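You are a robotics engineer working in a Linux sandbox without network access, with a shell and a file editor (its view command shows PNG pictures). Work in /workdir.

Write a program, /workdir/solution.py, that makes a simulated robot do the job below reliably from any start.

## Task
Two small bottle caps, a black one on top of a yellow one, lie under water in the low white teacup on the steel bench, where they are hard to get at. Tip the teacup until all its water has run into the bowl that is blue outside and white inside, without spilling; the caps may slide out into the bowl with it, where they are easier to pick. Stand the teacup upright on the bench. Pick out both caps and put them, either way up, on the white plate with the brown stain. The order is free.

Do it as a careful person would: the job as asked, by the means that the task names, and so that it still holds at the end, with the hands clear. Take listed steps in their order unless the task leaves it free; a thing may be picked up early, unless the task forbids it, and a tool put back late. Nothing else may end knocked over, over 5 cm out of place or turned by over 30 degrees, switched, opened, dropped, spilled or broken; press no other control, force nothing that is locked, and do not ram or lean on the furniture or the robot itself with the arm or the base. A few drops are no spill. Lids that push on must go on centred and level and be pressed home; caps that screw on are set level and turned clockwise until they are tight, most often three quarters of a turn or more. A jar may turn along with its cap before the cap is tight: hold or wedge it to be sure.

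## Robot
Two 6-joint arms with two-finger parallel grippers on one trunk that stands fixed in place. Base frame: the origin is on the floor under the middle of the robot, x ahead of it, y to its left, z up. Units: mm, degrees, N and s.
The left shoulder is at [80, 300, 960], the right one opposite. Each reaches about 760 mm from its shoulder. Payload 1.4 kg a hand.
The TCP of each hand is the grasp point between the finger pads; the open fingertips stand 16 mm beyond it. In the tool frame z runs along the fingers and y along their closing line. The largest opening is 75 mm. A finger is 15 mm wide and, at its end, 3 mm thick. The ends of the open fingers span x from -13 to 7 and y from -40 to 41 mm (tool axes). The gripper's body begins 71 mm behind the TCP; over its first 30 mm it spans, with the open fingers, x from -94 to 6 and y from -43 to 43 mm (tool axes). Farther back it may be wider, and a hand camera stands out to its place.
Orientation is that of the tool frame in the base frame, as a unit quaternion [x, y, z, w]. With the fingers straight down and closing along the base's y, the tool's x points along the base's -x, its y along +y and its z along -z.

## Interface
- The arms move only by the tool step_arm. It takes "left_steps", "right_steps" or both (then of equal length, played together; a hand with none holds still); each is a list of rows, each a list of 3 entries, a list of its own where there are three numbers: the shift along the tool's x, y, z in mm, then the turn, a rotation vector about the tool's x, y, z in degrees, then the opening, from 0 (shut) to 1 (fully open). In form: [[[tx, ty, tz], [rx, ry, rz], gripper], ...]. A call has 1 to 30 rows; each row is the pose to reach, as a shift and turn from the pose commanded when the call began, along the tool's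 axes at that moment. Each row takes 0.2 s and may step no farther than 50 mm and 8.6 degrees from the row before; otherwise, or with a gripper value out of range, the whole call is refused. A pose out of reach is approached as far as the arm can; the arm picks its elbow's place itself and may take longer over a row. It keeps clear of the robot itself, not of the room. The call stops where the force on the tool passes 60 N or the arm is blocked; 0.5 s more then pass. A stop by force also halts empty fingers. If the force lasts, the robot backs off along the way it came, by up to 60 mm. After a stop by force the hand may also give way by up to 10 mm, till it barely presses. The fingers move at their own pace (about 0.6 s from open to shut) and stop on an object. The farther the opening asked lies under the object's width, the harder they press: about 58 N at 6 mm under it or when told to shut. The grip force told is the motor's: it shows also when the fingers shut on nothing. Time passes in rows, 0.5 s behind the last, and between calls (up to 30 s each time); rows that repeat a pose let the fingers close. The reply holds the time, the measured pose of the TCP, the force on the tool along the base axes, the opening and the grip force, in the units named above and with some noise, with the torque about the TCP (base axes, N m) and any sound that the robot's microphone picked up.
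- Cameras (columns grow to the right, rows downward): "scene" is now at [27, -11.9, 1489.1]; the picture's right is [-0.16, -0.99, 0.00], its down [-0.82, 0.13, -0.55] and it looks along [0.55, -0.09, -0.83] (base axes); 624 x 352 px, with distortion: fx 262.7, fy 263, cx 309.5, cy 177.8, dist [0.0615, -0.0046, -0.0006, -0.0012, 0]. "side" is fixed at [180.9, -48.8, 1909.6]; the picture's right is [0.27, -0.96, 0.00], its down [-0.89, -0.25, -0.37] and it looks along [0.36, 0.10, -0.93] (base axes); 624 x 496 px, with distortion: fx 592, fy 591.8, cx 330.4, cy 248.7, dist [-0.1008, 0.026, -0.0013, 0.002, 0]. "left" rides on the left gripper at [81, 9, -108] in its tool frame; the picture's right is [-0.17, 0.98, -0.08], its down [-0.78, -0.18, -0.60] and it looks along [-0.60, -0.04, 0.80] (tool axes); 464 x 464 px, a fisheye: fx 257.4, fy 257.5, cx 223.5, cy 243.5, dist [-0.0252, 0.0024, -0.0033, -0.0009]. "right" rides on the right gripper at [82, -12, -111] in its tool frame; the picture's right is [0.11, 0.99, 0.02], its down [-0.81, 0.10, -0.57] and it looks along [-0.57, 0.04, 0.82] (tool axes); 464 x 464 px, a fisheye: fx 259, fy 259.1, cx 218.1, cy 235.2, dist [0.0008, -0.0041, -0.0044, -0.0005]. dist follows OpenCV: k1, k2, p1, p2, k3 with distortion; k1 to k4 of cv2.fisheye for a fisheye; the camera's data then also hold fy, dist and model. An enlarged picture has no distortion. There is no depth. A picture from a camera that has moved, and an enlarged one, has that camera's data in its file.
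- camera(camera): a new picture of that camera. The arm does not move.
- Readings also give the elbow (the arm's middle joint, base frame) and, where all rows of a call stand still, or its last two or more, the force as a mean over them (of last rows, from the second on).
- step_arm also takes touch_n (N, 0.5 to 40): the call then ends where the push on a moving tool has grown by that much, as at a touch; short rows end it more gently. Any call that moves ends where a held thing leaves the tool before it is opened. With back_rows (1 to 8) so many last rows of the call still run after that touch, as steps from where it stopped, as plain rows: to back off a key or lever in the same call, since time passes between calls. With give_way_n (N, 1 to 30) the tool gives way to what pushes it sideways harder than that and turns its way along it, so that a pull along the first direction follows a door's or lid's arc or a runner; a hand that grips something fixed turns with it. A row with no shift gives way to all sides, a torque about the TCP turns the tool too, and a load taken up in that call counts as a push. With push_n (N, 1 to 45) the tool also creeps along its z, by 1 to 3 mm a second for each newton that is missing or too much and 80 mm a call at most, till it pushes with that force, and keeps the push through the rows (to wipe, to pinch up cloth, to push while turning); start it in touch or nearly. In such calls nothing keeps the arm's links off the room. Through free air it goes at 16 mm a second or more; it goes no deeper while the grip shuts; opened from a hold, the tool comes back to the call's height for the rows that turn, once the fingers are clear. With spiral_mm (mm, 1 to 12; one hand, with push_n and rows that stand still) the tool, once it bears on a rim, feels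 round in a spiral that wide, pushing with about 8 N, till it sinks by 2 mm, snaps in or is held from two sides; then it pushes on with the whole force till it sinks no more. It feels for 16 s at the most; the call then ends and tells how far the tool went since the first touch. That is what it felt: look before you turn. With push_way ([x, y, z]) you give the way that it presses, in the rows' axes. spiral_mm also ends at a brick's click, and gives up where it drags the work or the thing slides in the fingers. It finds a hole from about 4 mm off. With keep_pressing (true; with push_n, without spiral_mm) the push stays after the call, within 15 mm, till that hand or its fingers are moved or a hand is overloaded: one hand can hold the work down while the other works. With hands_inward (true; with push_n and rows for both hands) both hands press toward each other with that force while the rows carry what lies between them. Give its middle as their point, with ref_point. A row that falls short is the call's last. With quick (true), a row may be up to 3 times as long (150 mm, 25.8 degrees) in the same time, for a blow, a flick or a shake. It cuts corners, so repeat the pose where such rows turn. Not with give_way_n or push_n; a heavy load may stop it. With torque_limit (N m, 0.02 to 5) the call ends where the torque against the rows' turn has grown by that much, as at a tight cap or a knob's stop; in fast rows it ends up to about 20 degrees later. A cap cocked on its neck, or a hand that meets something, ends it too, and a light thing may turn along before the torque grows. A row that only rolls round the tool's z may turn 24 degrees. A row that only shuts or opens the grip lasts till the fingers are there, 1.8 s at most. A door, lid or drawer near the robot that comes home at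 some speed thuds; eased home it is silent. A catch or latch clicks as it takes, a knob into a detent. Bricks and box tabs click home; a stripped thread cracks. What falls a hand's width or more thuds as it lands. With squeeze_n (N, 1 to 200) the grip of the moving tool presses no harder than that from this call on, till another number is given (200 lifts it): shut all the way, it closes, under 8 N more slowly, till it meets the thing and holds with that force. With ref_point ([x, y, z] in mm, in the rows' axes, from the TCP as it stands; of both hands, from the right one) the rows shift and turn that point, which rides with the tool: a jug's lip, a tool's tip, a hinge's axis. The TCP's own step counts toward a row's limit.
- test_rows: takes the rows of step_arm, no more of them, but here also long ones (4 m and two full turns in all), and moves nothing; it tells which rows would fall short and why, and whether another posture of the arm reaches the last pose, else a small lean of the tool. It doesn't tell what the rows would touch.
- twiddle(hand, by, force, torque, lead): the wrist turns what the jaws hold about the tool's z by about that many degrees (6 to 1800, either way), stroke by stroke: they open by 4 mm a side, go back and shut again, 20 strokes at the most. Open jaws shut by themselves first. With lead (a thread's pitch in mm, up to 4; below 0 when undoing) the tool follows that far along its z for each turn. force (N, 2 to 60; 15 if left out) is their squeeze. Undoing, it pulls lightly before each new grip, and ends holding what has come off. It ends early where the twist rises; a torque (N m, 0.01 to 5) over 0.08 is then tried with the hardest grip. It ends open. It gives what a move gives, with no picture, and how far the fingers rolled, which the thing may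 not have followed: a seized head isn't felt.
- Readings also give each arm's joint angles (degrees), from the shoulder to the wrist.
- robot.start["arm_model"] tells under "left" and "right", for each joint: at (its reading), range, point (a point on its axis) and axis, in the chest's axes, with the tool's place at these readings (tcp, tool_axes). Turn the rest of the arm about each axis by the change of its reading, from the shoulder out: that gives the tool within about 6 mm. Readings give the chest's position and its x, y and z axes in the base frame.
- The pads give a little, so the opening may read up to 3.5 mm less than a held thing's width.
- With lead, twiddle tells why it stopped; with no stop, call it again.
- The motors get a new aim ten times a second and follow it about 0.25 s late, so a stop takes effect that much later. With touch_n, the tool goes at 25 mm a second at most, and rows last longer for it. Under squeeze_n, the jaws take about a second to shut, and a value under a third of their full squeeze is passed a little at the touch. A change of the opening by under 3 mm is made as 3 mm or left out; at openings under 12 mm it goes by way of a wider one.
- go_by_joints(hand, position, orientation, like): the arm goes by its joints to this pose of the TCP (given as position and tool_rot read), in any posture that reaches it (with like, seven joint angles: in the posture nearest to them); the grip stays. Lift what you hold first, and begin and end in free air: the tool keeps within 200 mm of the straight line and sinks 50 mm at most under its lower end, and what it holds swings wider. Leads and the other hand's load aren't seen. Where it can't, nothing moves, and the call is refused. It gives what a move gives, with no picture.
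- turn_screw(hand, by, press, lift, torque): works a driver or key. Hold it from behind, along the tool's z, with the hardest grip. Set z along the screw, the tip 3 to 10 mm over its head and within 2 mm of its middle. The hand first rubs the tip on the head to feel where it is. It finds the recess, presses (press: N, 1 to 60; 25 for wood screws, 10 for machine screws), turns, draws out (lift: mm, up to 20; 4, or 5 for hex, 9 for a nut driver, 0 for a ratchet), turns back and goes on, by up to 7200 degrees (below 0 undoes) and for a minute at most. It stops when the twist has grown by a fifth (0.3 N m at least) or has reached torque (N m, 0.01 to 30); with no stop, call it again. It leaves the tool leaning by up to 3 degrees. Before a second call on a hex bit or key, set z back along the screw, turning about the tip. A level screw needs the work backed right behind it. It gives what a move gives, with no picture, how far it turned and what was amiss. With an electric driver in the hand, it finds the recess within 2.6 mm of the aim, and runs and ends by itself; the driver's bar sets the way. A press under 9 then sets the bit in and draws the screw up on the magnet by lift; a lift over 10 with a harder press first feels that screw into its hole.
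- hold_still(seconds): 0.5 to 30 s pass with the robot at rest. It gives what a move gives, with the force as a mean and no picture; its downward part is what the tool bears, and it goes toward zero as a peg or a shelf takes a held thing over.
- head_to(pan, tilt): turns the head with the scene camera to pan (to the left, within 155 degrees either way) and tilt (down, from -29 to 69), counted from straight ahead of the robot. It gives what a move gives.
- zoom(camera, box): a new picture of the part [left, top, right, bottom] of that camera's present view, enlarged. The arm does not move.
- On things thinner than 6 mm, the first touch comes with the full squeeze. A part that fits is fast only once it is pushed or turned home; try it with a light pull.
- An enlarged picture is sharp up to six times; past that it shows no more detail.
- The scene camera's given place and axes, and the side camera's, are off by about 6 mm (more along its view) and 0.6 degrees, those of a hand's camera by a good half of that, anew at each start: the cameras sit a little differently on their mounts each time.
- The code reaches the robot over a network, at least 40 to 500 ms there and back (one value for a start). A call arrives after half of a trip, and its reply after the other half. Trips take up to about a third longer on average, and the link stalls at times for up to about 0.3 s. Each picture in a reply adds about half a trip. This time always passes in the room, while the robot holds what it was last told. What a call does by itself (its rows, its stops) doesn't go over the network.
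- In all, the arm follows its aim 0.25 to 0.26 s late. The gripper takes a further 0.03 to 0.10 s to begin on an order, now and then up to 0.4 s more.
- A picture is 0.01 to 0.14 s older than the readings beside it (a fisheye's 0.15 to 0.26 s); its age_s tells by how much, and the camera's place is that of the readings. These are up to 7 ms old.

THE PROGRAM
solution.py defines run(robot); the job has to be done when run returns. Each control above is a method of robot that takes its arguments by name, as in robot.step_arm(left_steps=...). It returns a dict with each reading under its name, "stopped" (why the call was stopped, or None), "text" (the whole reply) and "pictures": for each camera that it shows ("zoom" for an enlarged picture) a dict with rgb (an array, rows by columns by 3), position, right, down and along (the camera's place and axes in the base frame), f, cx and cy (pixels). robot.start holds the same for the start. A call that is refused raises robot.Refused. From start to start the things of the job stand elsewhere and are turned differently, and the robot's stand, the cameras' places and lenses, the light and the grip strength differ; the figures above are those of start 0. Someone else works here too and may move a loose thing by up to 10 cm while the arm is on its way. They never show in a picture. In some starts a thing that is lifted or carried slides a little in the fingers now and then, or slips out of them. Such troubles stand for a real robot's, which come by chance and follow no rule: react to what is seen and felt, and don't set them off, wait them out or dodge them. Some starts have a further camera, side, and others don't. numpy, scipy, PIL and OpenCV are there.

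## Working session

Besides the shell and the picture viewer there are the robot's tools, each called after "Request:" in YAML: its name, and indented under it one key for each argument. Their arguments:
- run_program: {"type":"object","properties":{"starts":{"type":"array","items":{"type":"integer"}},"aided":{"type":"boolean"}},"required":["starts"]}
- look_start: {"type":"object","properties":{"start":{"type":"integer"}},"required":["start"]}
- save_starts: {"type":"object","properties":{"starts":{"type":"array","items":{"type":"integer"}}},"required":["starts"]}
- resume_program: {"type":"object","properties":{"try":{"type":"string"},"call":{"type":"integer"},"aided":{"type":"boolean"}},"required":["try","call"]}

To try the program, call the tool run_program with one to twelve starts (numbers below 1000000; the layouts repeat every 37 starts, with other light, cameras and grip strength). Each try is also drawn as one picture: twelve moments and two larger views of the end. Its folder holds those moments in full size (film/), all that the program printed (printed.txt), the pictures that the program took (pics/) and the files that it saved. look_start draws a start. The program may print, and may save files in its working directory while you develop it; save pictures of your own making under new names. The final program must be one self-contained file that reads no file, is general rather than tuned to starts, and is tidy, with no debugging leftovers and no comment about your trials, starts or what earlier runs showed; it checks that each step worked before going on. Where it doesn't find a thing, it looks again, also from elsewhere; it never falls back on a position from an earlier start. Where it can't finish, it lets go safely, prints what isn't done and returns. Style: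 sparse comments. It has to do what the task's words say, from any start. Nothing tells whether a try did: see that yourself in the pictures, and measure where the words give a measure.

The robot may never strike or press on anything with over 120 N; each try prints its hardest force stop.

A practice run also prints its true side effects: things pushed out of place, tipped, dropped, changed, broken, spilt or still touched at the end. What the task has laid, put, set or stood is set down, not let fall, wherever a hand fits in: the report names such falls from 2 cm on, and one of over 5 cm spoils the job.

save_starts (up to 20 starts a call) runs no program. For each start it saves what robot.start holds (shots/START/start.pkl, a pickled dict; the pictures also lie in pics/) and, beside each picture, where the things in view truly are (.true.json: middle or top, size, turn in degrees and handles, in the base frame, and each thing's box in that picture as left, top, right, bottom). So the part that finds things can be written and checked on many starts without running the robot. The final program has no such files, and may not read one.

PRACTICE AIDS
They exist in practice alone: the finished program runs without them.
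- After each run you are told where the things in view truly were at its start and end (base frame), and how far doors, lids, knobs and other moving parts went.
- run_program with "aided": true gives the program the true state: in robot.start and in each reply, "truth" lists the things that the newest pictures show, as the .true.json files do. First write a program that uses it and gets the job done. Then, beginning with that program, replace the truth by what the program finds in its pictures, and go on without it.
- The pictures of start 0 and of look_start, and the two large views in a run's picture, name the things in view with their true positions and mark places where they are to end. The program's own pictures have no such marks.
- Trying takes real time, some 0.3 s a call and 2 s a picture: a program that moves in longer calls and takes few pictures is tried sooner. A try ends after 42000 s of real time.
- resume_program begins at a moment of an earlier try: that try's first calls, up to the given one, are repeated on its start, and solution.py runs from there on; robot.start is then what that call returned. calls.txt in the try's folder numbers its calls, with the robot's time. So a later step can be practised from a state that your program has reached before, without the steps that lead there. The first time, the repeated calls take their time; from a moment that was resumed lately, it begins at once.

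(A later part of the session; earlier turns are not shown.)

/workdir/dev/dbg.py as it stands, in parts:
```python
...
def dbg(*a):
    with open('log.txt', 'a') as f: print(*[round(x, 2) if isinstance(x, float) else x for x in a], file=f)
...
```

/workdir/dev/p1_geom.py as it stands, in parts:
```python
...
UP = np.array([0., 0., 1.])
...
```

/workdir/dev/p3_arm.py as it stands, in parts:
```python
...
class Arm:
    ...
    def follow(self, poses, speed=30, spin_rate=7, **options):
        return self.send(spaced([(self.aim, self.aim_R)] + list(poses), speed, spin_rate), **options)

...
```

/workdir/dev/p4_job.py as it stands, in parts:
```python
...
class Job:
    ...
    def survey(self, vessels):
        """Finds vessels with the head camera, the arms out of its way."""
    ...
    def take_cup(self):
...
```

```bash
cd /workdir; cat dev/p2_vis.py dev/p3_arm.py
```

```text
# ---------------------------------------------------------------- pictures

class View:
    def __init__(self, picture):
        self.rgb = np.ascontiguousarray(picture['rgb'])
        self.h, self.w = self.rgb.shape[:2]
        self.p = np.array(picture['position'], float)
        self.R = np.array([picture['right'], picture['down'], picture['along']], float).T
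        self.f = np.array([picture['f'], picture.get('fy', picture['f'])], float)
        self.c = np.array([picture['cx'], picture['cy']], float)
        self.k = picture.get('dist')
        self.fisheye = self.k is not None and picture.get('model') == 'fisheye'
        self.soft = cv2.GaussianBlur(self.rgb.astype(np.float32), (0, 0), 0.9)
        self.hidden = np.zeros((self.h, self.w), np.uint8)
        if self.fisheye:
            y, x = np.mgrid[:self.h, :self.w]
            self.hidden[np.hypot(x - self.c[0], y - self.c[1]) > 1.03 * self.f[0]] = 1

    def project(self, P):
        X, k = (np.asarray(P, float) - self.p) @ self.R, self.k
        if self.fisheye:
            r = np.maximum(np.hypot(X[..., 0], X[..., 1]), 1e-9)
            t = np.arctan2(r, X[..., 2])
            t2 = np.minimum(t * t, 2.0)
            u = X[..., :2] * (t * (1 + t2 * (k[0] + t2 * (k[1] + t2 * (k[2] + t2 * k[3])))) / r)[..., None]
        else:
            u = X[..., :2] / np.maximum(X[..., 2:], 1.0)
            if k is not None:
                x, y = u[..., 0], u[..., 1]
                r2 = np.minimum(x * x + y * y, 4.0)
                g = 1 + r2 * (k[0] + r2 * (k[1] + r2 * k[4]))
                u = np.stack([x * g + 2 * k[2] * x * y + k[3] * (r2 + 2 * x * x),
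                              y * g + 2 * k[3] * x * y + k[2] * (r2 + 2 * y * y)], -1)
        return np.clip(u * self.f + self.c, -9000, 9000)

    def scale(self, P):
        """Pixels to a millimetre at P."""
        d = np.asarray(P) - self.p
        return self.f[0] / (np.linalg.norm(d) if self.fisheye else max(d @ self.R[:, 2], 1.0))

    def hide(self, P, grow=0.025):
        """Marks the convex body with corners P as blocking the view."""
        P = (P[:, None] + P[None]).reshape(-1, 3) / 2
        P = P[(P - self.p) @ self.R[:, 2] > 5]
        if len(P) > 2:
            hull = cv2.convexHull(self.project(P).astype(np.int32))
            cv2.fillConvexPoly(self.hidden, hull, 1)
            cv2.polylines(self.hidden, [hull], True, 1, int(2 * grow * self.f[0]) + 1)

    def visible(self, px):
        x, y = px[..., 0], px[..., 1]
        inside = (x > 2) & (y > 2) & (x < self.w - 3) & (y < self.h - 3)
        return inside & (self.hidden[np.clip(y, 0, self.h - 1).astype(int), np.clip(x, 0, self.w - 1).astype(int)] == 0)

    def colours(self, P):
        px = self.project(P).reshape(1, -1, 2)
        return sample(self.soft, px)[0][self.visible(px)[0]]


def sample(image, px):
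    px = px.astype(np.float32)
    return cv2.remap(image, px[..., 0], px[..., 1], cv2.INTER_LINEAR, borderMode=cv2.BORDER_REPLICATE)


def outline(vessel, eye):
    """Edge points, their normals and the sign of their contrast (0: either), seen from `eye`, in the rim's frame."""
    out = ring(72)
    core = out * vessel.rim - UP * vessel.lip
    N = unit(np.cross(np.cross(UP, out), eye - core))
    near = out @ eye > vessel.rim
    if eye[2] < 0.08 * np.linalg.norm(eye):
        upper = near if eye[2] < 0 else ~near
        N = N * np.sign(N[:, 2:])
        parts = [((core + N * vessel.lip)[upper], N[upper], 0)]
    else:
        parts = [(core + N * vessel.lip, N, 0)]
        if vessel.name == 'teacup':
            parts.append(((core - N * vessel.lip)[near], N[near], 1))
    if vessel.name != 'plate':
        h = np.linspace(9, vessel.height - 3, 120)
        r, slope, z = vessel.wall(h), vessel.wall(h, 1), h - vessel.height
        c = (r + slope * (eye[2] - z)) / max(np.hypot(*eye[:2]), 1e-6)
        ok = np.flatnonzero(np.cumprod(np.abs(c[::-1]) < 1)[::-1])
        for side in (-1, 1) if len(ok) > 1 else ():
            o = heading(azimuth(eye) + side * np.degrees(np.arccos(c[ok])))
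            P = o * r[ok, None] + UP * z[ok, None]
            run = np.r_[0, np.cumsum(np.linalg.norm(np.diff(P, axis=0), axis=1))]
            pick = np.unique(np.searchsorted(run, np.arange(0, run[-1], vessel.rim / 14)))
            parts.append((P[pick], unit(o - UP * slope[ok, None])[pick], 0))
    return (np.concatenate([p for p, _, _ in parts]), np.concatenate([n for _, n, _ in parts]),
            np.concatenate([np.full(len(p), s) for p, _, s in parts]))


def nearest_edges(view, px, normals, sign, reach):
    """Offset and contrast of the strongest edge along each normal."""
    s = np.arange(-reach - 1, reach + 1.01, 0.5)
    v = np.log(sample(view.soft, px[:, None] + normals[:, None] * s[:, None]) + 25)
    d, s = v[:, 4:] - v[:, :-4], s[2:-2]
    g = np.where(sign[:, None] == 0, np.sqrt((d * d).mean(-1)), np.maximum(d.mean(-1) * sign[:, None], 0))
    k = (g * (1 - 0.5 * (s / reach) ** 2)).argmax(1)
    return s[k], g[np.arange(len(k)), k] * view.visible(px) * (np.abs(s[k]) < reach)


def fit_vessel(view, vessel, top, axis, tilt, reaches=(5, 3, 2, 1.5, 1.5)):
    """Draws the outline onto the picture's edges; gives the share of it that is borne out, the rim's middle and the axis."""
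    B, leant, share = align(UP, axis), np.zeros(2), 0.0
    for mm in reaches:
        P, N, sign = outline(vessel, (view.p - top) @ B)
        px, scale = view.project(top + P @ B.T), view.scale(top)
        n = unit(view.project(top + (P + N) @ B.T) - px)
        reach = int(np.clip(round(mm * scale), 2, 40))
        offset, contrast = nearest_edges(view, px, n, sign, reach)
        weight = np.sqrt(np.clip(contrast / 0.05, 0, 1))

        def misfit(x):
            moved = view.project(top + x[:3] + P @ (B @ spin([x[3], x[4], 0])).T)
            return np.r_[weight * (((moved - px) * n).sum(1) - offset), (leant + x[3:]) / tilt, x[:3] / 100]

        x = least_squares(misfit, np.zeros(5), loss='soft_l1', f_scale=max(0.5, reach / 6), max_nfev=12).x
        top, B, leant = top + x[:3], B @ spin([x[3], x[4], 0]), leant + x[3:]
        good = (contrast > 0.025) & (np.abs(offset) <= max(1.0, 0.7 * scale))
        share = good.sum() / max(view.visible(px).sum(), 0.55 * len(px))
    return share, top, B[:, 2]


def rim_scores(view, radius, tops, axis, blur):
    """How well a circle about each of `tops` follows edges."""
    sigma = float(np.clip(blur * view.scale(tops.mean(0)), 1, 12))
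    grey = np.log(cv2.GaussianBlur(view.rgb[..., :2].mean(2, dtype=np.float32), (0, 0), sigma) + 25)
    slope = np.dstack([cv2.Sobel(grey, -1, 1, 0), cv2.Sobel(grey, -1, 0, 1)]) * (sigma / 3.2)
    slope /= np.linalg.norm(slope, axis=2, keepdims=True) + 0.06
    circle, scores = ring(40) @ align(UP, axis).T * radius, []
    for part in np.array_split(tops, 1 + len(tops) // 8000):
        px = view.project(part[:, None] + circle)
        t = unit(np.roll(px, 1, 1) - np.roll(px, -1, 1))
        g, seen = sample(slope, px), view.visible(px)
        s = np.abs(g[..., 0] * t[..., 1] - g[..., 1] * t[..., 0]) - np.abs((g * t).sum(-1))
        scores.append((s * seen).sum(1) / np.maximum(seen.sum(1), 26))
    return np.concatenate(scores)


def find_near(view, vessel, top, axis, span, tilt):
    """The best fit within `span` of a guess, across the line of sight."""
    F = align(UP, top - view.p)
    steps = np.arange(-span, span + 1, 3.0)
    tops = top + grid(steps, steps, np.linspace(-0.07, 0.07, 5) * np.linalg.norm(top - view.p)) @ F.T
    fits = []
    for lean in (-4, 0, 4) if tilt > 2 else (0,):
        a = turn(np.cross(F[:, 2], axis), lean) @ axis
        fits.append(fit_vessel(view, vessel, tops[rim_scores(view, vessel.rim + vessel.lip, tops, a, 1.5).argmax()], a, tilt))
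    return max(fits, key=lambda fit: fit[0])


def peaks(places, scores, count, spacing):
    scores, found = scores.copy(), []
    for _ in range(count):
        k = scores.argmax()
        found.append((scores[k], places[k]))
        scores[flat_distance(places, places[k]) < spacing] = -9
    return found


def warmth(colours):
    """Red against blue."""
    return np.log((colours[..., 0] + 15) / (colours[..., 2] + 15))


def looks_right(view, vessel, top, axis=UP):
    """Checks the colours that tell the three vessels from other round things."""
    B = align(UP, axis)
    disc = np.concatenate([ring(36) * vessel.rim * k for k in (0.8, 0.88, 0.95)])
    white = view.colours(top + disc @ B.T)
    if len(white) < 20:
        return False
    white = np.percentile(white, 70, axis=0)
    if white.mean() < 0.8 * np.median(view.soft.mean(2)):
        return False
    if vessel.name == 'plate':
        stain = view.colours(top + (grid(np.arange(-36, 37, 3), np.arange(-36, 37, 3), [-11])) @ B.T)
        return len(stain) < 400 or np.percentile(warmth(stain), 97) > warmth(white) + 0.15
    toward = heading(azimuth((view.p - top) @ B) + np.arange(-60, 61, 5))
    wall = view.colours(top + np.concatenate([toward * vessel.wall(vessel.height - d) - UP * d for d in (2, 8, 14, 20)]) @ B.T)
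    if len(wall) < 10:
        return True
    blue = np.percentile(warmth(wall), 30) < warmth(white) - 0.3
    return blue == (vessel.name == 'bowl')


def handle_azimuth(view, cup):
    angles = np.arange(0, 360, 3.0)
    out = heading(angles)[:, None]
    middle = cup.top + out * HANDLE[:, :1] + UP * HANDLE[:, 1:]
    across = np.cross(UP, out) * 11
    grey = np.log(view.soft.mean(2) + 25)
    mid, left, right = (sample(grey, view.project(middle + k * across)) for k in (0, 1, -1))
    body = cv2.convexHull(view.project(cup.top + cup_points(cup, 0)[:64]).astype(np.float32))
    clear = np.array([[cv2.pointPolygonTest(body, (float(x), float(y)), True) < -3 * view.scale(cup.top) for x, y in row]
                      for row in view.project(middle)])
    ridge = np.maximum(np.minimum(mid - left, mid - right), 0.5 * np.minimum(left - mid, right - mid))
    score = (np.maximum(ridge, 0) * clear).sum(1)
    return angles[(score + np.roll(score, 1) + np.roll(score, -1)).argmax()]


# ---------------------------------------------------------------- arms

class Kinematics:
    """Forward and closed-form inverse kinematics from the robot's arm model."""

    def __init__(self, model, chest):
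        used = [j for j, axis in enumerate(model['axis']) if any(axis)]
        self.at, self.range, self.axes = (np.array(model[k], float)[used] for k in ('at', 'range', 'axis'))
        self.points = P = np.array(model['point'], float)[used] + chest
        self.tcp, self.R = np.array(model['tcp']) + chest, np.array(model['tool_axes'], float).T
        A = self.axes
        wrist = P[5] + A[5] * ((P[4] - P[5]) @ A[5])
        self.wrist = self.R.T @ (wrist - self.tcp)
        self.hub = np.array([P[0, 0], P[0, 1], P[1, 2]])
        self.lengths = np.linalg.norm(np.diff([self.hub, P[1], P[2], P[3], wrist], axis=0), axis=1)
        self.sign = np.sign([A[0, 2], 1, 1, 1, A[4] @ np.cross(wrist - P[3], A[1]), A[5] @ self.R[:, 2]])
        self.zero = np.zeros(6)
        self.zero = self.at - self.joints(self.tcp, self.R)

    def joints(self, p, R):
        l0, l1, l2, l3 = self.lengths
        w = p + R @ self.wrist - self.hub
        a1 = np.arctan2(w[..., 1], w[..., 0])
        out = heading(np.degrees(a1))
        x, y, z = np.moveaxis(np.einsum('...i,...ij->...j', np.cross(UP, out), R), -1, 0)
        pitch = np.arctan2(-R[..., 2, 2], (R[..., :, 2] * out).sum(-1))
        r = (w * out).sum(-1) - l0 - l3 * np.cos(pitch)
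        h = -w[..., 2] - l3 * np.sin(pitch)
        c = (r * r + h * h - l1 * l1 - l2 * l2) / (2 * l1 * l2)
        a3 = np.arccos(np.clip(c, -1, 1)) - np.maximum(c - 1, 0)
        a2 = np.arctan2(h, r) - np.arctan2(l2 * np.sin(a3), l1 + l2 * np.cos(a3))
        q = np.stack([a1, a2, a3, pitch - a2 - a3, np.arcsin(np.clip(z, -1, 1)), np.arctan2(x, y)], -1)
        return self.zero + self.sign * np.degrees(q)

    def margin(self, p, R):
        """Degrees left to the nearest joint end; a nearly straight elbow or wrist counts as an end."""
        q = self.joints(p, R)
        keep = np.array([0, 0, 14, 0, 9, 0])
        return np.minimum(q - self.range[:, 0] - keep, self.range[:, 1] - q - keep * [1, 1, 0, 1, 1, 1]).min(-1)

    def pose(self, q):
        p, R = self.tcp, self.R
        for j in range(5, -1, -1):
            M = turn(self.axes[j], q[j] - self.at[j])
            p, R = self.points[j] + M @ (p - self.points[j]), M @ R
        return p, R


def spaced(poses, speed, spin_rate):
    """Rows along a chain of poses, easing in and out, at no more than these mm and degrees a row."""
    P = np.array([p for p, _ in poses])
    turns = np.array([rotvec(b @ a.T) for (_, a), (_, b) in zip(poses, poses[1:])])
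    cost = np.maximum(np.linalg.norm(np.diff(P, axis=0), axis=1) / speed, np.linalg.norm(turns, axis=1) / spin_rate)
    run = np.r_[0, np.cumsum(cost + 1e-6)]
    n = int(np.ceil(run[-1])) + 2
    pace = np.minimum(np.minimum(np.arange(1, n + 1), np.arange(n, 0, -1)), 3)
    rows = []
    for s in np.interp(np.cumsum(pace) / pace.sum() * run[-1], run, np.arange(len(run))):
        i = min(int(s), len(turns) - 1)
        rows.append((P[i] + (P[i + 1] - P[i]) * (s - i), spin(turns[i] * (s - i)) @ poses[i][1]))
    return rows


class Arm:
    def __init__(self, robot, side):
        self.robot, self.side = robot, side
        self.kin = Kinematics(robot.start['arm_model'][side], np.array(robot.start['chest position'], float))
        self.read(robot.start)
        self.aim, self.aim_R = self.p, self.R
        self.opening = float(np.clip(self.gap, 0, 75))
        self.camera = self.R.T @ (robot.camera(camera=side)['pictures'][side]['position'] - self.p)

    def read(self, reply):
        self.p = np.array(reply[self.side + '_position'], float)
        self.R = Rotation.from_quat(reply[self.side + '_tool_rot']).as_matrix()
        self.gap = reply[self.side + '_finger_gap']
        self.force = np.array(reply[self.side + '_ft_force'], float)

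    def azimuth(self, p):
        return azimuth(p - self.kin.hub)

    def shape(self, gap):
        return np.concatenate([finger_points(gap, -1), finger_points(gap, 1), body_points(self.camera)])

    def send(self, poses, **options):
        """Plays the poses as rows; false if the arm was stopped or fell short."""
        for i in range(0, len(poses), 30):
            part = poses[i:i + 30]
            rows = [[(self.aim_R.T @ (p - self.aim)).tolist(), rotvec(self.aim_R.T @ R).tolist(), self.opening / 75] for p, R in part]
            reply = self.robot.step_arm(**{self.side + '_steps': rows}, **options)
            self.read(reply)
            dbg_move(self, reply, part)  #DBG
            if reply['stopped'] or 'out of reach' in reply['text']:
                self.aim, self.aim_R = self.p, self.R
                return False
            self.aim, self.aim_R = part[-1]
        return True

    def follow(self, poses, speed=30, spin_rate=7, **options):
        return self.send(spaced([(self.aim, self.aim_R)] + list(poses), speed, spin_rate), **options)

    def arc(self, start, end):
        """Poses on the way that the joints take when they all turn evenly."""
        a, b = self.kin.joints(*start), self.kin.joints(*end)
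        return [self.kin.pose(q) for q in np.linspace(a, b, 3 + int(np.abs(a - b).max() / 4))[1:-1]] + [end]

    def shift(self, p, R, speed=10, **options):
        """Moves by what the readings lack to the pose, which cancels the arm's sag."""
        return self.follow([(self.aim + p - self.p, R @ self.R.T @ self.aim_R)], speed, 4, **options)

    def settle(self, p, R, within=1.5):
        for _ in range(4):
            if np.linalg.norm(p - self.p) < within or np.linalg.norm(self.aim - self.p) > 25:
                break
            self.shift(self.p + 0.8 * (p - self.p), spin(0.6 * rotvec(R @ self.R.T)) @ self.R)
        return np.linalg.norm(p - self.p)

    def wait(self, rows, **options):
        return self.send([(self.aim, self.aim_R)] * rows, **options)

    def grip(self, opening, rows=3, **options):
        self.opening = float(opening)
        return self.wait(rows, **options)
```

```bash
cd /workdir; cat dev/p4_job.py; cat dev/dbg.py; cat dev/exp.py; cat dev/build.sh; cat dev/mont.py; cat dev/tab.py
```

```text
# ---------------------------------------------------------------- the job

class Job:
    def __init__(self, robot):
        self.robot = robot
        self.left, self.right = Arm(robot, 'left'), Arm(robot, 'right')
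        self.cup, self.bowl, self.plate = teacup(), blue_bowl(), white_plate()
        self.bench = self.handle = None
        self.held = None

    # ------------------------------------------------------------ looking

    def picture(self, camera):
        return self.masked(View(self.robot.camera(camera=camera)['pictures'][camera]), camera)

    def zoom(self, camera, whole, middle, radius):
        """An enlarged picture of a ball, cut from the view `whole`."""
        px = whole.project(middle + ring(12) @ align(UP, middle - whole.p).T * radius)
        low = np.clip(px.min(0), 0, [whole.w - 24, whole.h - 24])
        high = np.clip(px.max(0), low + 22, [whole.w - 1, whole.h - 1])
        reply = self.robot.zoom(camera=camera, box=[int(v) for v in (*low, *high)])
        return self.masked(View(reply['pictures']['zoom']), camera)

    def masked(self, view, camera):
        for arm in (self.left, self.right):
            if camera == arm.side:
                for part in (finger_points(arm.gap, -1), finger_points(arm.gap, 1), grid([-96, 9], [-52, 52], [-60, -82]),
                             grid([-74, -14], [-28, 28], [-82, -150])):
                    view.hide(arm.p + part @ arm.R.T)
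        return view

    def survey(self, vessels):
        """Finds vessels with the head camera, the arms out of its way."""
        for arm in (self.right, self.left):
            self.park(arm)
        missing = list(vessels)
        for pan, tilt in ((-8, 52), (-28, 50), (14, 50), (-8, 42)):
            self.robot.head_to(pan=pan, tilt=tilt)
            whole = self.picture('scene')
            box = [int(whole.w * 0.19), int(whole.h * 0.19), int(whole.w * 0.81), int(whole.h * 0.81)]
            wide = View(self.robot.zoom(camera='scene', box=box)['pictures']['zoom'])
            missing = [v for v in missing if not self.spot(v, whole, wide)]
            if not missing:
                return
        raise Trouble('the %s is not to be seen' % missing[0].name)

    def spot(self, vessel, whole, wide):
        shoulder = self.right.kin.hub[2]
        found = []
        for level in shoulder - np.arange(50, 180, 20) if self.bench is None else [self.bench]:
            tops = grid(np.arange(270, 840, 4), np.arange(-580, 440, 4), [level + vessel.height])
            found += peaks(tops, rim_scores(wide, vessel.radius, tops, UP, 2), 4, 30)
        found = [top for score, top in sorted(found, key=lambda f: -f[0]) if score > 0.3 and looks_right(wide, vessel, top)]
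        for top in found[:3]:
            view = self.zoom('scene', whole, top - UP * vessel.height / 3, vessel.radius + 40)
            share, top, _ = find_near(view, vessel, top, UP, 9, 0.6)
            dbg_fit('spot', view, vessel, share, top, UP)  #DBG
            if share > 0.58 and looks_right(view, vessel, top):
                vessel.top, vessel.axis = top, UP
                if self.bench is None:
                    self.bench = top[2] - vessel.height
                if vessel is self.cup:
                    self.handle = handle_azimuth(view, vessel)
                return True
        return False

    def sight(self, arm, vessel, span=33):
        """Measures a vessel with the hand's camera, which shares the errors of the arm's readings."""
        arm.wait(1)
        whole = self.picture(arm.side)
        view = self.zoom(arm.side, whole, vessel.top - UP * vessel.height / 3, vessel.radius + 45) if vessel is self.cup else whole
        if self.held is not None and vessel is not self.cup:
            view.hide(arm.p + (self.held[0] + cup_points(self.cup, self.handle) @ self.held[1].T) @ arm.R.T)
        share, top, axis = find_near(view, vessel, vessel.top, vessel.axis, span, 4)
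        dbg_fit('sight', view, vessel, share, top, axis)  #DBG
        if share < 0.58 or angle(axis, UP) > 11 or not looks_right(view, vessel, top, axis):
            return None
        vessel.top, vessel.axis = top, axis
        return whole

    # ------------------------------------------------------------ moving about

    def overlap(self, P, margin, but=()):
        """How far a set of points has to rise to be clear of the bench and the vessels."""
        need = self.bench + margin - P[..., 2]
        for vessel in (self.cup, self.bowl, self.plate):
            if vessel.top is not None and vessel not in but and not (vessel is self.cup and self.held is not None):
                need = np.maximum(need, vessel.overlap(P, margin))
        return need.max(-1)

    def raised(self, arm, p, R, z):
        """The pose lifted to height z, leant outward as far as the wrist needs."""
        p = np.array([p[0], p[1], max(p[2], z)])
        out = heading(arm.azimuth(p))
        options = [(p - out * back, turn(np.cross(out, UP), lean) @ R) for back in (0, 25, 50, 90) for lean in (0, 4, 8, 12, 16, 20, 25, -8, -16)]
        return next((pose for pose in options if arm.kin.margin(*pose) > 3), max(options, key=lambda pose: arm.kin.margin(*pose)))

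    def travel(self, arm, p, R, speed=35):
        """Goes to a pose over the top of whatever stands between."""
        start, shape = (arm.aim, arm.aim_R), arm.shape(arm.gap)
        for z in self.bench + np.arange(30, 230, 15):
            a, b = self.raised(arm, *start, z), self.raised(arm, p, R, z)
            way = [a] + arm.arc(a, b)
            if self.overlap(np.array([q + shape @ Q.T for q, Q in way]), 30).max() <= 0:
                break
        return arm.follow(way + [(p, R)], speed)

    def park(self, arm):
        az = 52 * np.sign(arm.kin.hub[1])
        pose = (arm.kin.hub + heading(az) * 280 + UP * 80, tool(az, 15))
        for _ in range(2):
            if np.linalg.norm(arm.p - pose[0]) > 40:
                high = self.raised(arm, arm.aim, arm.aim_R, arm.kin.hub[2] + 55)
                arm.follow([high] + arm.arc(high, pose), 35)

    # ------------------------------------------------------------ the teacup

    def rim_grasp(self, az, side, lean):
        """The pose that pinches the teacup's wall, on its left (side 1) or right as seen along the heading `az`."""
        ahead, B = heading(az), align(UP, self.cup.axis)
        R = B @ turn(ahead, -4 * side) @ tool(az, lean)
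        tip = self.cup.top + B @ (heading(az + 90 * side) * (self.cup.rim - 3) + ahead * 11 - UP * 22)
        return tip - R @ TIP, R

    def choose_rim_grasp(self):
        arm, options = self.right, []
        straight = arm.azimuth(self.cup.top)
        for side, off, lean in grid([1, -1], np.arange(-60, 61, 5), [52, 46, 40]):
            az = straight + off
            p, R = self.rim_grasp(az, side, lean)
            free = min(arm.kin.margin(p + UP * h, R) for h in (0, 110))
            if free > 6 and apart(az + 90 * side, self.handle) > 65 and self.overlap(p + arm.shape(36) @ R.T, 14, [self.cup]) < 0:
                over_handle = max(0, 55 - apart(az - 50 * side, self.handle))
                options.append((abs(off - 5 * side) + 3 * (52 - lean) + 2 * over_handle + 30 * (side < 0), (az, side, lean)))
        if not options:
            raise Trouble('the teacup cannot be reached')
        return min(options)[1]

    def take_cup(self):
        arm, cup = self.right, self.cup
        choice = self.choose_rim_grasp()
        p, R = self.rim_grasp(*choice)
        arm.opening = 36
        self.travel(arm, p + UP * 110, R)
        for height in (110, 55):
            p, R = self.rim_grasp(*choice)
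            if height < 110:
                arm.shift(p + UP * height, R, 20)
            if self.sight(arm, cup) is None:
                return False
        p, R = self.rim_grasp(*choice)
        arm.shift(p + UP * 30, R)
        arm.shift(p, R, 8)
        arm.settle(p, R)
        arm.grip(0, 6, squeeze_n=15)
        arm.wait(3, squeeze_n=200)
        self.side, self.az = choice[1], choice[0]
        self.held = (arm.R.T @ (cup.top - arm.p), arm.R.T @ align(UP, cup.axis))
        self.stood = (arm.p, arm.R)
        self.feel_cup()  #DBG
        arm.shift(arm.p + UP * 25, arm.R, 5)
        self.feel_cup()
        return True

    def feel_cup(self):
        """Measures how the teacup sits in the hand."""
        arm, cup = self.right, self.cup
        arm.wait(1)
        top, B = arm.p + arm.R @ self.held[0], arm.R @ self.held[1]
        view = self.zoom(arm.side, self.picture(arm.side), top - B[:, 2] * 25, 75)
        share, seen, axis = max((fit_vessel(view, cup, top, turn(heading(a), t) @ B[:, 2], 8, (8, 5, 3, 2, 1.5, 1.5))
                                 for a, t in ((0, 0), (0, 6), (90, 6), (180, 6), (270, 6))), key=lambda fit: fit[0])
        dbg_fit('inhand', view, cup, share, seen, axis, top, B[:, 2])  #DBG
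        if share > 0.6:
            self.held = (arm.R.T @ (seen - arm.p), arm.R.T @ align(B[:, 2], axis) @ B)
        return share > 0.6

    def cup_pose(self, top, B):
        """The tool's pose that has the held teacup's rim at `top` and its axes at B."""
        R = B @ self.held[1].T
        return top - R @ self.held[0], R

    def pour_poses(self, lip, toward, tilts):
        """Poses with the rim's point at azimuth `lip` low over the bowl, facing the headings `toward`, at these tilts."""
        B = turn(UP, toward - lip) @ turn(heading(lip + 90), tilts)
        top = self.bowl.top - heading(toward) * 10 - B @ heading(lip) * self.cup.rim
        p, R = self.cup_pose(top, B)
        points = np.concatenate([top[:, None] + cup_points(self.cup, self.handle) @ B.transpose(0, 2, 1),
                                 p[:, None] + self.right.shape(6) @ R.transpose(0, 2, 1)], 1)
        rise = np.maximum(self.overlap(points, 17), 0)
        return p + UP * rise[:, None], R, rise

    def plan_pour(self):
        """Chooses the point of the rim to pour over, and its heading at each tilt."""
        tilts, turns = np.arange(0, 131, 5.0), np.arange(-270, 271, 6.0)
        cells = grid(tilts, turns[:60])
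        ends = grid(np.arange(len(turns)), np.arange(-15, 16)).astype(int)
        ends = ends[(ends.sum(1) >= 0) & (ends.sum(1) < len(turns))]
        best = (np.inf,)
        for lip in self.az - self.side * np.arange(25, 96, 7):
            p, R, rise = self.pour_poses(lip, cells[:, 1], cells[:, 0])
            free, rise = self.right.kin.margin(p, R).reshape(len(tilts), 60), rise.reshape(len(tilts), 60)
            for n in range(21, len(tilts) + 1):
                way = ends[:, :1] + ends[:, 1:] * np.linspace(0, 1, n)
                cell = (np.arange(n), np.rint(way).astype(int) % 60)
                least = free[cell].min(1)
                cost = (-2 * tilts[n - 1] + 0.7 * rise[cell][:, -1] + 0.3 * rise[cell][:, 8:].mean(1) + 0.5 * np.abs(ends[:, 1])
                        - np.minimum(least, 8) + 0.4 * max(0, 50 - apart(lip, self.handle)) + np.where(least > 3, 0, np.inf))
                k = cost.argmin()
                if cost[k] < best[0]:
                    best = (cost[k], lip, turns[0] + 6 * way[k], tilts[:n])
        if len(best) == 1:
            raise Trouble('the teacup cannot be tipped over the bowl')
        dbg('plan', self.az, best[1], best[2][[0, -1]], best[3][-1])  #DBG
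        return best[1:]

    def carry_cup(self, p, R):
        """Takes the upright teacup to a pose, turning it about the vertical only."""
        arm = self.right
        load = np.concatenate([arm.shape(6), self.held[0] + cup_points(self.cup, self.handle) @ self.held[1].T])
        s = np.linspace(0, 1, 16)[:, None]
        turned = spin(rotvec(R @ arm.aim_R.T) * s) @ arm.aim_R
        line = arm.aim + (p - arm.aim) * s
        line[:, 2] = (line[:, 2] + self.overlap(line[:, None] + load @ turned.transpose(0, 2, 1), 25)).max()
        return arm.follow(list(zip(line, turned)) + [(p, R)], 16, 5)

    def pour(self):
        arm = self.right
        lip, toward, tilts = self.plan_pour()
        p, R, _ = self.pour_poses(lip, toward, tilts)
        self.carry_cup(p[0] + UP * 15, R[0])
        self.feel_cup()
        self.sight(arm, self.bowl)
        done = 0
        for stop in (4, 9, 14, 18, 20, 22, len(tilts) - 1):
            p, R, rise = self.pour_poses(lip, toward, tilts)
            arm.follow(list(zip(p, R))[done:stop + 1], 8, 2.5)
            dbg('tilt', tilts[stop], rise[stop])  #DBG
            done = stop + 1
            self.feel_cup()
            self.sight(arm, self.bowl)
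            dbg_side(self)  #DBG
            if done >= len(tilts):
                break
        arm.wait(12)
        dbg_side(self)  #DBG
        arm.follow(list(zip(p + UP * 8, R))[::-1], 20, 6)

    def stand_cup(self):
        arm = self.right
        p, R = self.cup_pose(self.cup.top, align(UP, self.cup.axis))
        self.carry_cup(p + UP * 25, R)
        self.feel_cup()
        p, R = self.cup_pose(self.cup.top, align(UP, self.cup.axis))
        arm.shift(p + UP * 8, R, 5)
        arm.shift(p - UP * 3, R, 3)
        arm.grip(30, 5)
        self.held = None
        arm.shift(arm.p + UP * 70, arm.R, 12)


def run(robot):
    job = Job(robot)
    job.survey([job.plate, job.bowl, job.cup])
    job.take_cup()
    job.pour()
    job.stand_cup()
    arm = job.right
    az = arm.azimuth(job.bowl.top)
    p, R = job.raised(arm, job.bowl.top + heading(az) * 45, tool(az, 15), job.bowl.top[2] + 60)
    job.travel(arm, p, R)
    whole = job.sight(arm, job.bowl)
    job.zoom('right', whole, job.bowl.top - UP * 55, 60)
    job.survey([job.bowl, job.cup])


import pickle as _pk
np.set_printoptions(suppress=True, linewidth=200, precision=1)
_N = [0]
def dbg(*a):
    with open('log.txt', 'a') as f: print(*[round(x, 2) if isinstance(x, float) else x for x in a], file=f)
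def dbg_move(s, r, part):
    p, R = part[-1]
    with open('joints.txt', 'a') as f: print(s.side[0] == 'r' and 1 or 0, int(s.opening == 0), *np.round(s.kin.joints(s.aim, s.aim_R), 2), *np.round(s.kin.joints(p, R), 2), *np.round(s.kin.joints(s.p, s.R), 2), file=f)
    extra = [l[:160] for l in r['text'].split('\n') if not l.startswith(('left_', 'right_', 'time_s', 'chest', 'head pan')) and 'joints allow' not in l]
    dbg('  ', s.side[0], r['time_s'], np.round(p).astype(int), 'e', s.p - p, 'F', np.round(s.force).astype(int), 'q', np.array(r[s.side + '_joint angles'])[[3, 4, 5, 6]].astype(int), 'g', s.gap, r[s.side + '_grip_force'], r['stopped'] or '', extra or '')
def dbg_save(tag, im, flip, **data):
    _N[0] += 1
    cv2.imwrite('d%03d_%s.jpg' % (_N[0], tag), im[::-1, ::-1] if flip else im)
    _pk.dump(data, open('d%03d_%s.pkl' % (_N[0], tag), 'wb'))
    return _N[0]
def _vd(view): return {k: v for k, v in view.__dict__.items() if k != 'soft'}
def dbg_fit(tag, view, vessel, share, top, axis, top0=None, axis0=None):
    im = view.rgb[..., ::-1].copy(); B = align(UP, axis)
    for u in view.project(top + outline(vessel, (view.p - top) @ B)[0] @ B.T):
        cv2.circle(im, (int(round(u[0])), int(round(u[1]))), 1, (0, 0, 255) if view.visible(u) else (255, 0, 0), -1)
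    top0 = vessel.top if top0 is None else top0; axis0 = vessel.axis if axis0 is None else axis0
    n = dbg_save(tag + '_' + vessel.name, im, view.p[2] < 1400, view=_vd(view), top=top, axis=axis, top0=top0, axis0=axis0, share=share)
    dbg(n, tag, vessel.name, float(share), top, 'd', top - top0 if top0 is not None else '', 'tilt', np.degrees(axis[:2]) if tag != 'inhand' else np.degrees(np.cross(axis0, axis)))
def dbg_side(job, P=None, r=130):
    if 'side' in job.robot.start['pictures']:
        v = job.zoom('side', View(job.robot.start['pictures']['side']), job.bowl.top if P is None else P, r)
        dbg_save('side', v.rgb[..., ::-1], False)
def run(robot):
    job = Job(robot)
    job.survey([job.plate, job.bowl, job.cup])
    arm=job.right
    def state(tag):
        r=robot.camera(camera='right')
        T={t['name']:t for t in r['truth']}; c=T['used teacup']
        dbg('TRUE',tag,c['centre'],'tilt',c['tilt'],'in tool',arm.R.T@(c['centre']-arm.p),'e',arm.p-arm.aim,'gap',arm.gap,[(t['name'][:5],t['centre'],t['tilt']) for t in r['truth'] if 'cap' in t['name'] or 'lid' in t['name']])
    job.feel_cup=lambda: state('feel')
    job.take_cup()
    send=arm.send
    def chunked(poses,**o):
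        for i in range(0,len(poses),5):
            if not send(poses[i:i+5],**o): raise Trouble()
            state('way')
        return True
    arm.send=chunked
    try:
        lip, toward, tilts = job.plan_pour()
        p, R, _ = job.pour_poses(lip, toward, tilts)
        job.carry_cup(p[0] + UP * 15, R[0])
        arm.follow(list(zip(p, R)), 8, 2.5)
        arm.wait(10); dbg_side(job)
        arm.send=send
        arm.follow(list(zip(p + UP * 8, R))[::-1], 20, 6)
        job.stand_cup()
        state('stood')
        az = arm.azimuth(job.bowl.top)
        p, R = job.raised(arm, job.bowl.top + heading(az) * 45, tool(az, 15), job.bowl.top[2] + 60)
        job.travel(arm, p, R)
        whole = job.picture('right')
        job.zoom('right', whole, job.bowl.top - UP * 55, 60)
        job.survey([job.bowl, job.cup])
    except Trouble as e: dbg('trouble',e)
#!/bin/bash
cd /workdir/dev
if [ "$1" = final ]; then cat p[0-9]_*.py | grep -v '#DBG' > ../solution.py; else cat p[0-9]_*.py dbg.py $1 > ../solution.py; fi
python3 -m py_compile ../solution.py; rm -rf ../__pycache__
import sys, cv2, numpy as np
def mont(ims, cols, out, scale=1.0, labels=None):
    ims=[cv2.imread(i) if isinstance(i,str) else i for i in ims]
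    ims=[cv2.resize(i,None,fx=scale,fy=scale,interpolation=cv2.INTER_AREA if scale<1 else cv2.INTER_CUBIC) for i in ims]
    h=max(i.shape[0] for i in ims); w=max(i.shape[1] for i in ims)
    rows=(len(ims)+cols-1)//cols
    M=np.zeros((rows*h,cols*w,3),np.uint8)
    for k,i in enumerate(ims):
        i=i.copy()
        if labels: cv2.putText(i,str(labels[k]),(4,14),0,0.5,(0,255,255),1)
        M[k//cols*h:k//cols*h+i.shape[0],k%cols*w:k%cols*w+i.shape[1]]=i
    cv2.imwrite(out,M)
if __name__=='__main__':
    out,cols,scale=sys.argv[1],int(sys.argv[2]),float(sys.argv[3])
    fs=sys.argv[4:]
    mont(fs,cols,out,scale,[f.replace('pics/','').replace('shots/','')[-22:-4] for f in fs])
import pickle, json, glob, os, sys
import numpy as np
def truth(s):
    T={}
    for f in glob.glob(f'/workdir/shots/{s}/pics/*.true.json'):
        for t in json.load(open(f))['things']: T[t['name']]=t
    return T
if __name__=='__main__':
  names=set()
  for s in sorted(int(x) for x in os.listdir('shots')):
    d=pickle.load(open(f'shots/{s}/start.pkl','rb'))
    T=truth(s); names|=set(T)
    c=T['used teacup'];b=T['used bowl'];p=T['used plate'];be=T['steel bench top']
    h=np.array(c['handles'][0])-c['centre']
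    print(s,'side' if 'side' in d['pictures'] else '    ','cup',c['centre'],c['size'],'h%d'%np.degrees(np.arctan2(h[1],h[0])),'bowl',b['centre'][:2],b['size'],'plate',p['centre'][:2],p['size'],'bench',be['top'],be['yaw'], 'L',np.round(d['left_position']),'R',np.round(d['right_position']))
  print(names)
```

```bash
cd /workdir; ls runs/009_start5 runs/009_start5/pics | tail -60; ls runs/009_start11/pics | tail -8; cat runs/009_start0/log.txt | cut -c1-260 | tail -30
```

```text
022_zoom.json
022_zoom.png
034_right.json
034_right.png
036_right.json
036_right.png
039_right.json
039_right.png
041_right.json
041_right.png
044_right.json
044_right.png
046_right.json
046_right.png
049_right.json
049_right.png
051_right.json
051_right.png
054_right.json
054_right.png
056_right.json
056_right.png
059_right.json
059_right.png
061_right.json
061_right.png
064_right.json
064_right.png
066_right.json
066_right.png
069_right.json
069_right.png
071_right.json
071_right.png
074_right.json
074_right.png
076_right.json
076_right.png
078_right.json
078_right.png
081_right.json
081_right.png
082_zoom.json
082_zoom.png
087_right.json
087_right.png
093_right.json
093_right.png
096_right.json
096_right.png
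097_zoom.json
097_zoom.png
101_scene.json
101_scene.png
102_zoom.json
102_zoom.png
103_zoom.json
103_zoom.png
104_zoom.json
104_zoom.png
091_scene.json
091_scene.png
092_zoom.json
092_zoom.png
093_zoom.json
093_zoom.png
094_zoom.json
094_zoom.png
   r 4.0 [ 232 -521 1040] e [ 0.2 -1.  -0.6] F [ 1  1 -1] q [90 75 90  0] g 75.0 0.1  
   l 7.4 [ 232  521 1040] e [-0.9 -1.8 -2.8] F [ 0 -1 -3] q [91 75 90  0] g 75.0 0.1  
1 spot plate 1.0 [470.6 263.2 880.3] d  tilt [0. 0.]
2 spot bowl 0.98 [ 540.2 -224.7  930.1] d  tilt [0. 0.]
3 spot teacup 0.94 [529.6 -42.1 925.7] d  tilt [0. 0.]
   r 15.9 [ 510   -8 1029] e [-3.4 -3.3  0.3] F [-1  0 -1] q [79 26 92 -2] g 36.0 0.1  
   r 16.7 [ 510   -8 1029] e [-3.4 -3.3  0.2] F [-5 -3 -2] q [79 26 92 -2] g 36.0 0.0  
4 sight teacup 0.93 [532.  -25.3 916.6] d [ 2.4 16.8 -9.1] tilt [ 1.3 -6.4]
   r 18.9 [515  13 969] e [ 0.7 -0.8  8.2] F [0 0 2] q [90  9 89  1] g 36.0 0.1  
   r 19.7 [515  13 969] e [ 0.7 -0.8  8.3] F [0 0 2] q [90  9 89  1] g 36.0 0.1  
5 sight teacup 0.94 [533.8 -30.5 916.4] d [ 1.8 -5.1 -0.2] tilt [ 1.8 -6.2]
   r 22.0 [513   5 936] e [0.2 1.2 8.3] F [0 0 3] q [94  4 88  1] g 36.0 0.1  
   r 23.8 [514   3 906] e [0.8 1.6 8.9] F [0 0 2] q [98 -1 88  1] g 36.0 0.2  
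   r 27.6 [514   3 906] e [ 4.4  0.5 10.2] F [0 0 3] q [98 -1 89  1] g 5.8 17.9  
   r 28.9 [514   3 906] e [ 5.  -0.4 10.4] F [-1  0  3] q [98 -1 89  1] g 5.3 58.3  
TRUE feel [546.0, -39.0, 883.0] tilt 3 in tool [ 25.9 -51.   18.5] e [ 5.  -0.4 10.4] gap 5.3 [('drink', [543.0, -31.0, 878.0], 3)]
   r 31.2 [514   3 931] e [ -0.8  -2.  -12.2] F [ 1  0 -3] q [96  2 88  1] g 5.3 57.2  
TRUE feel [540.0, -41.0, 883.0] tilt 3 in tool [ 27.1 -51.4  20.4] e [ -0.8  -2.  -12.2] gap 5.3 [('drink', [537.0, -33.0, 878.0], 3)]
plan 33.78 -12.22 [-84. -84.] 125.0
   r 33.5 [514   3 992] e [ -8.2  -5.5 -26.5] F [-4 -3 -4] q [87 17 88  1] g 1.9 57.7  
TRUE way [522.0, -30.0, 890.0] tilt 30 in tool [ 56.8 -35.6  47.3] e [ -8.2  -5.5 -26.5] gap 1.9 [('drink', [524.0, -37.0, 886.0], 4)]
   r 35.5 [ 525  -31 1015] e [ -5.    2.  -20.2] F [-2 -2 -3] q [ 82  24 101  10] g 0.0 44.4  
TRUE way [526.0, -55.0, 887.0] tilt 22 in tool [ 83.1 -27.5  68.4] e [ -5.    2.  -20.2] gap 0.0 [('drink', [543.0, -89.0, 920.0], 124)]
   r 36.6 [ 540  -82 1015] e [-19.9  50.1 -19.9] F [0 0 0] q [ 82  24 101  10] g 0.0 44.6 stopped in row 1 (right hand): the held thing left the tool; the commanded pose is now the measured one ['stopped in row 1 (right hand): the held thing left the tool; the
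trouble 
```

View /workdir/start0/pics/000_side.png

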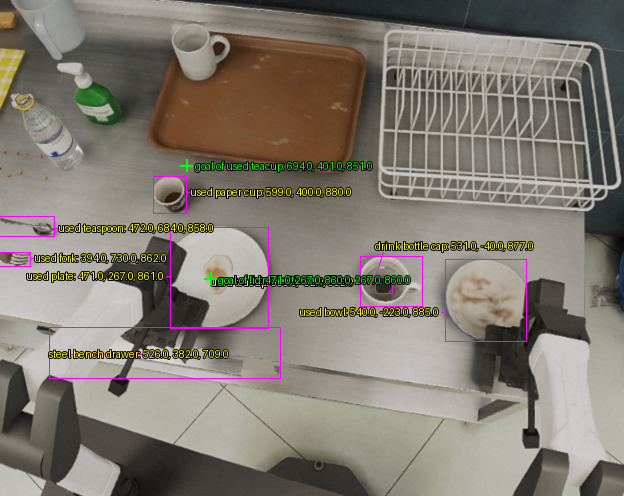

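```bash
cd /workdir; ls runs/009_start11/pics | grep png | tail -8; python3 dev/mont.py /tmp/m.png 2 1 runs/009_start5/pics/096_right.png runs/009_start5/pics/097_zoom.png runs/009_start11/pics/086_right.png runs/009_start11/pics/087_zoom.png
```

```text
077_right.png
083_right.png
086_right.png
087_zoom.png
091_scene.png
092_zoom.png
093_zoom.png
094_zoom.png
```

View /tmp/m.png

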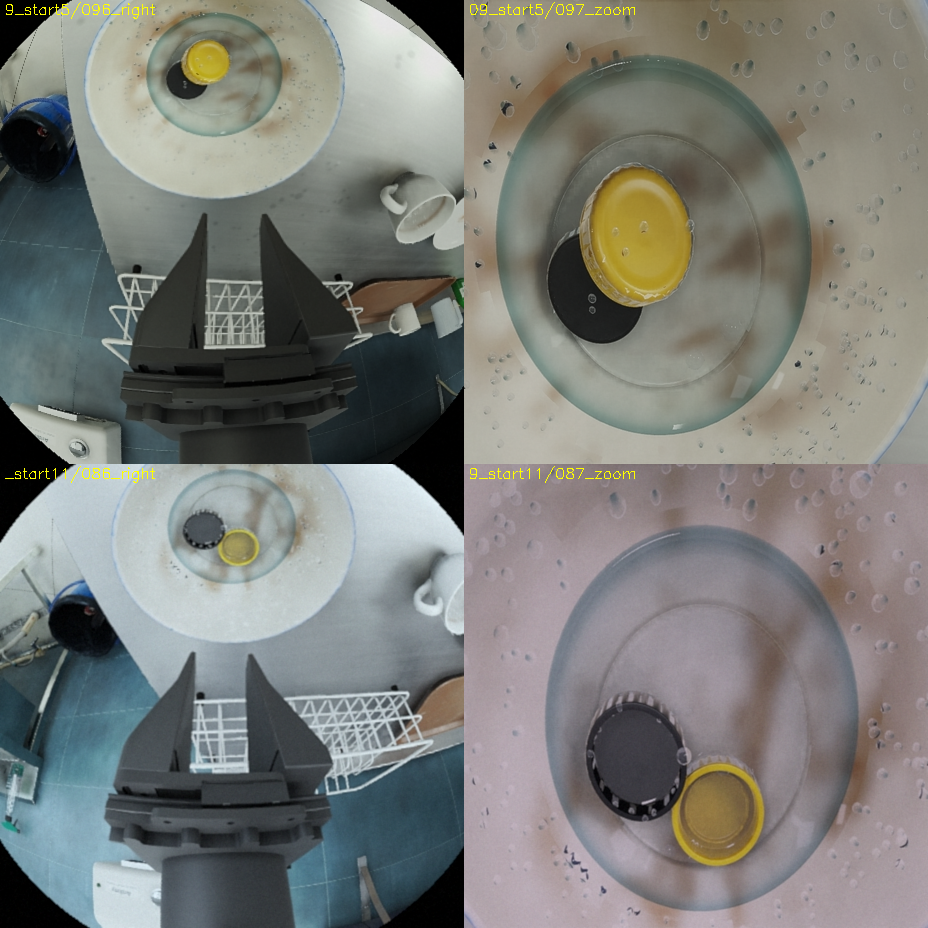

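```bash
cd /workdir; ls runs/009_start0/pics | grep png | tail -6; F=$(ls runs/009_start0/pics/*right.png | tail -4); G=$(ls runs/009_start5/pics/*right.png | sed -n '4,5p'); python3 dev/mont.py /tmp/m.png 3 0.9 $F $G; python3 - <<'E'
import pickle,numpy as np
d=pickle.load(open('/workdir/shots/0/start.pkl','rb'))
m=d['arm_model']['right']
for k in m: print(k,m[k])
E
```

```text
019_right.png
020_zoom.png
027_right.png
029_right.png
032_right.png
034_right.png
at [0.22, 26.64, 0.0, 93.33, 59.78, 89.29, -0.18]
range [[-148.0, 173.0], [-88.0, 118.0], [0.0, 0.0], [2.0, 175.0], [-88.0, 88.0], [2.0, 178.0], [-118.0, 118.0]]
point [[60.0, -300.0, -40.9], [80.0, -299.9, 0.0], [80.0, -299.9, 0.0], [198.4, -299.5, 236.0], [440.6, -298.5, 165.5], [480.4, -298.4, 91.7], [441.1, -298.1, 56.2]]
axis [[0.0, 0.0, 1.0], [-0.0038, 1.0, 0.0], [0.0, 0.0, 0.0], [-0.0038, 1.0, 0.0], [-0.0038, 1.0, 0.0], [-1.0, -0.0038, -0.0043], [0.0043, 0.0124, -0.9999]]
slides [False, False, False, False, False, False, False]
tcp [397.6, -296.8, -74.9]
tool_axes [[-1.0, -0.007, -0.0043], [-0.0071, 0.9999, 0.0124], [0.0043, 0.0124, -0.9999]]
```

View /tmp/m.png

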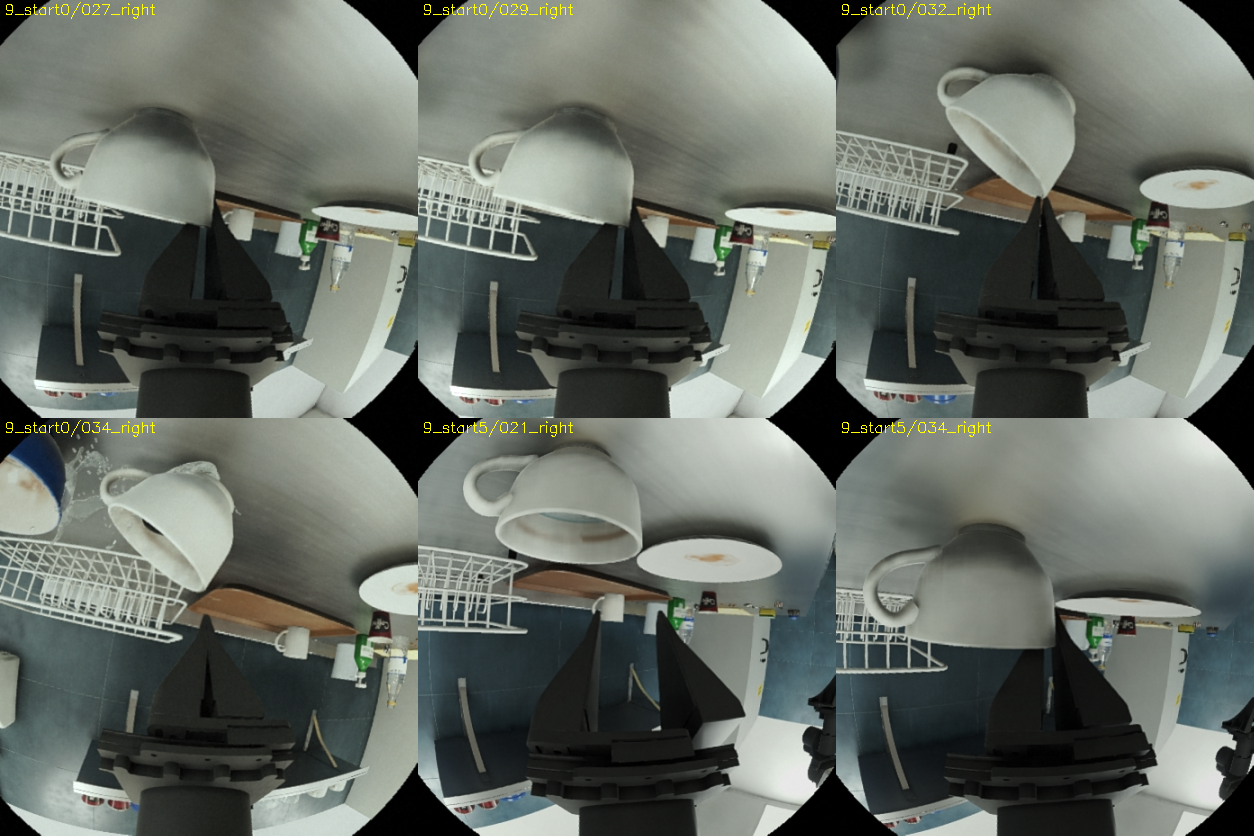

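```bash
cd /workdir/dev; cat > exp.py <<'E'
def run(robot):
    job = Job(robot)
    job.survey([job.plate, job.bowl, job.cup])
    arm=job.right
    def state(tag):
        r=robot.camera(camera='right')
        T={t['name']:t for t in r['truth']}; c=T['used teacup']
        dbg('TRUE',tag,c['centre'],'tilt',c['tilt'],'in tool',arm.R.T@(c['centre']-arm.p),'e',arm.p-arm.aim,'gap',arm.gap)
    job.feel_cup=lambda: state('feel')
    job.take_cup()
    for k in range(14):
        if not arm.follow([(arm.aim+UP*8,arm.aim_R)],4): break
        state('lift')
E
./build.sh exp.py
```

```text
(no output)
```

Request:
run_program:
  starts: [0]
  aided: true

```text
start 0: the program ran to its end; ended at 61 s after 57 calls; force stops 0; side effects: used teacup is still touched; picture: runs/010_start0/film.png
truly, at the start (base frame, mm): used teacup middle [533.0, -52.0, 882.0], turned -84.0 degrees; used bowl middle [540.0, -223.0, 885.0], turned 98.0 degrees; steel bench top top [694.0, 401.0, 851.0], turned -84.0 degrees; drink bottle cap middle [531.0, -40.0, 877.0], turned -84.0 degrees; used plate middle [471.0, 267.0, 861.0], turned -48.0 degrees; steel bench drawer middle [526.0, 382.0, 709.0], slid to 0.0 (shut 0.0, open 605.0); used paper cup middle [599.0, 400.0, 880.0], turned -110.0 degrees; used teaspoon middle [472.0, 684.0, 858.0], turned -89.0 degrees; used fork middle [394.0, 730.0, 862.0], turned -84.0 degrees
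truly, at the end (base frame, mm): used teacup middle [534.0, -38.0, 989.0], turned -70.0 degrees; used bowl middle [540.0, -223.0, 885.0], turned 98.0 degrees; steel bench top top [694.0, 401.0, 851.0], turned -84.0 degrees; drink bottle cap middle [531.0, -31.0, 985.0], turned -81.0 degrees; used plate middle [471.0, 267.0, 861.0], turned -48.0 degrees; used fork middle [394.0, 730.0, 862.0], turned -84.0 degrees; used teaspoon middle [472.0, 684.0, 858.0], turned -89.0 degrees; used paper cup middle [599.0, 400.0, 880.0], turned -110.0 degrees; dish brush middle [322.0, 923.0, 871.0], turned -84.0 degrees; bread crumb middle [584.0, 691.0, 854.0], turned 70.0 degrees; water bottle middle [640.0, 661.0, 958.0], turned 115.0 degrees; dish rack middle [904.0, -166.0, 916.0], turned -79.0 degrees
truly, parts that move: steel bench drawer slides from 0 (shut) to 605 (open) mm: 0 at the start, 0 to 0 on the way, 0 at the end
```

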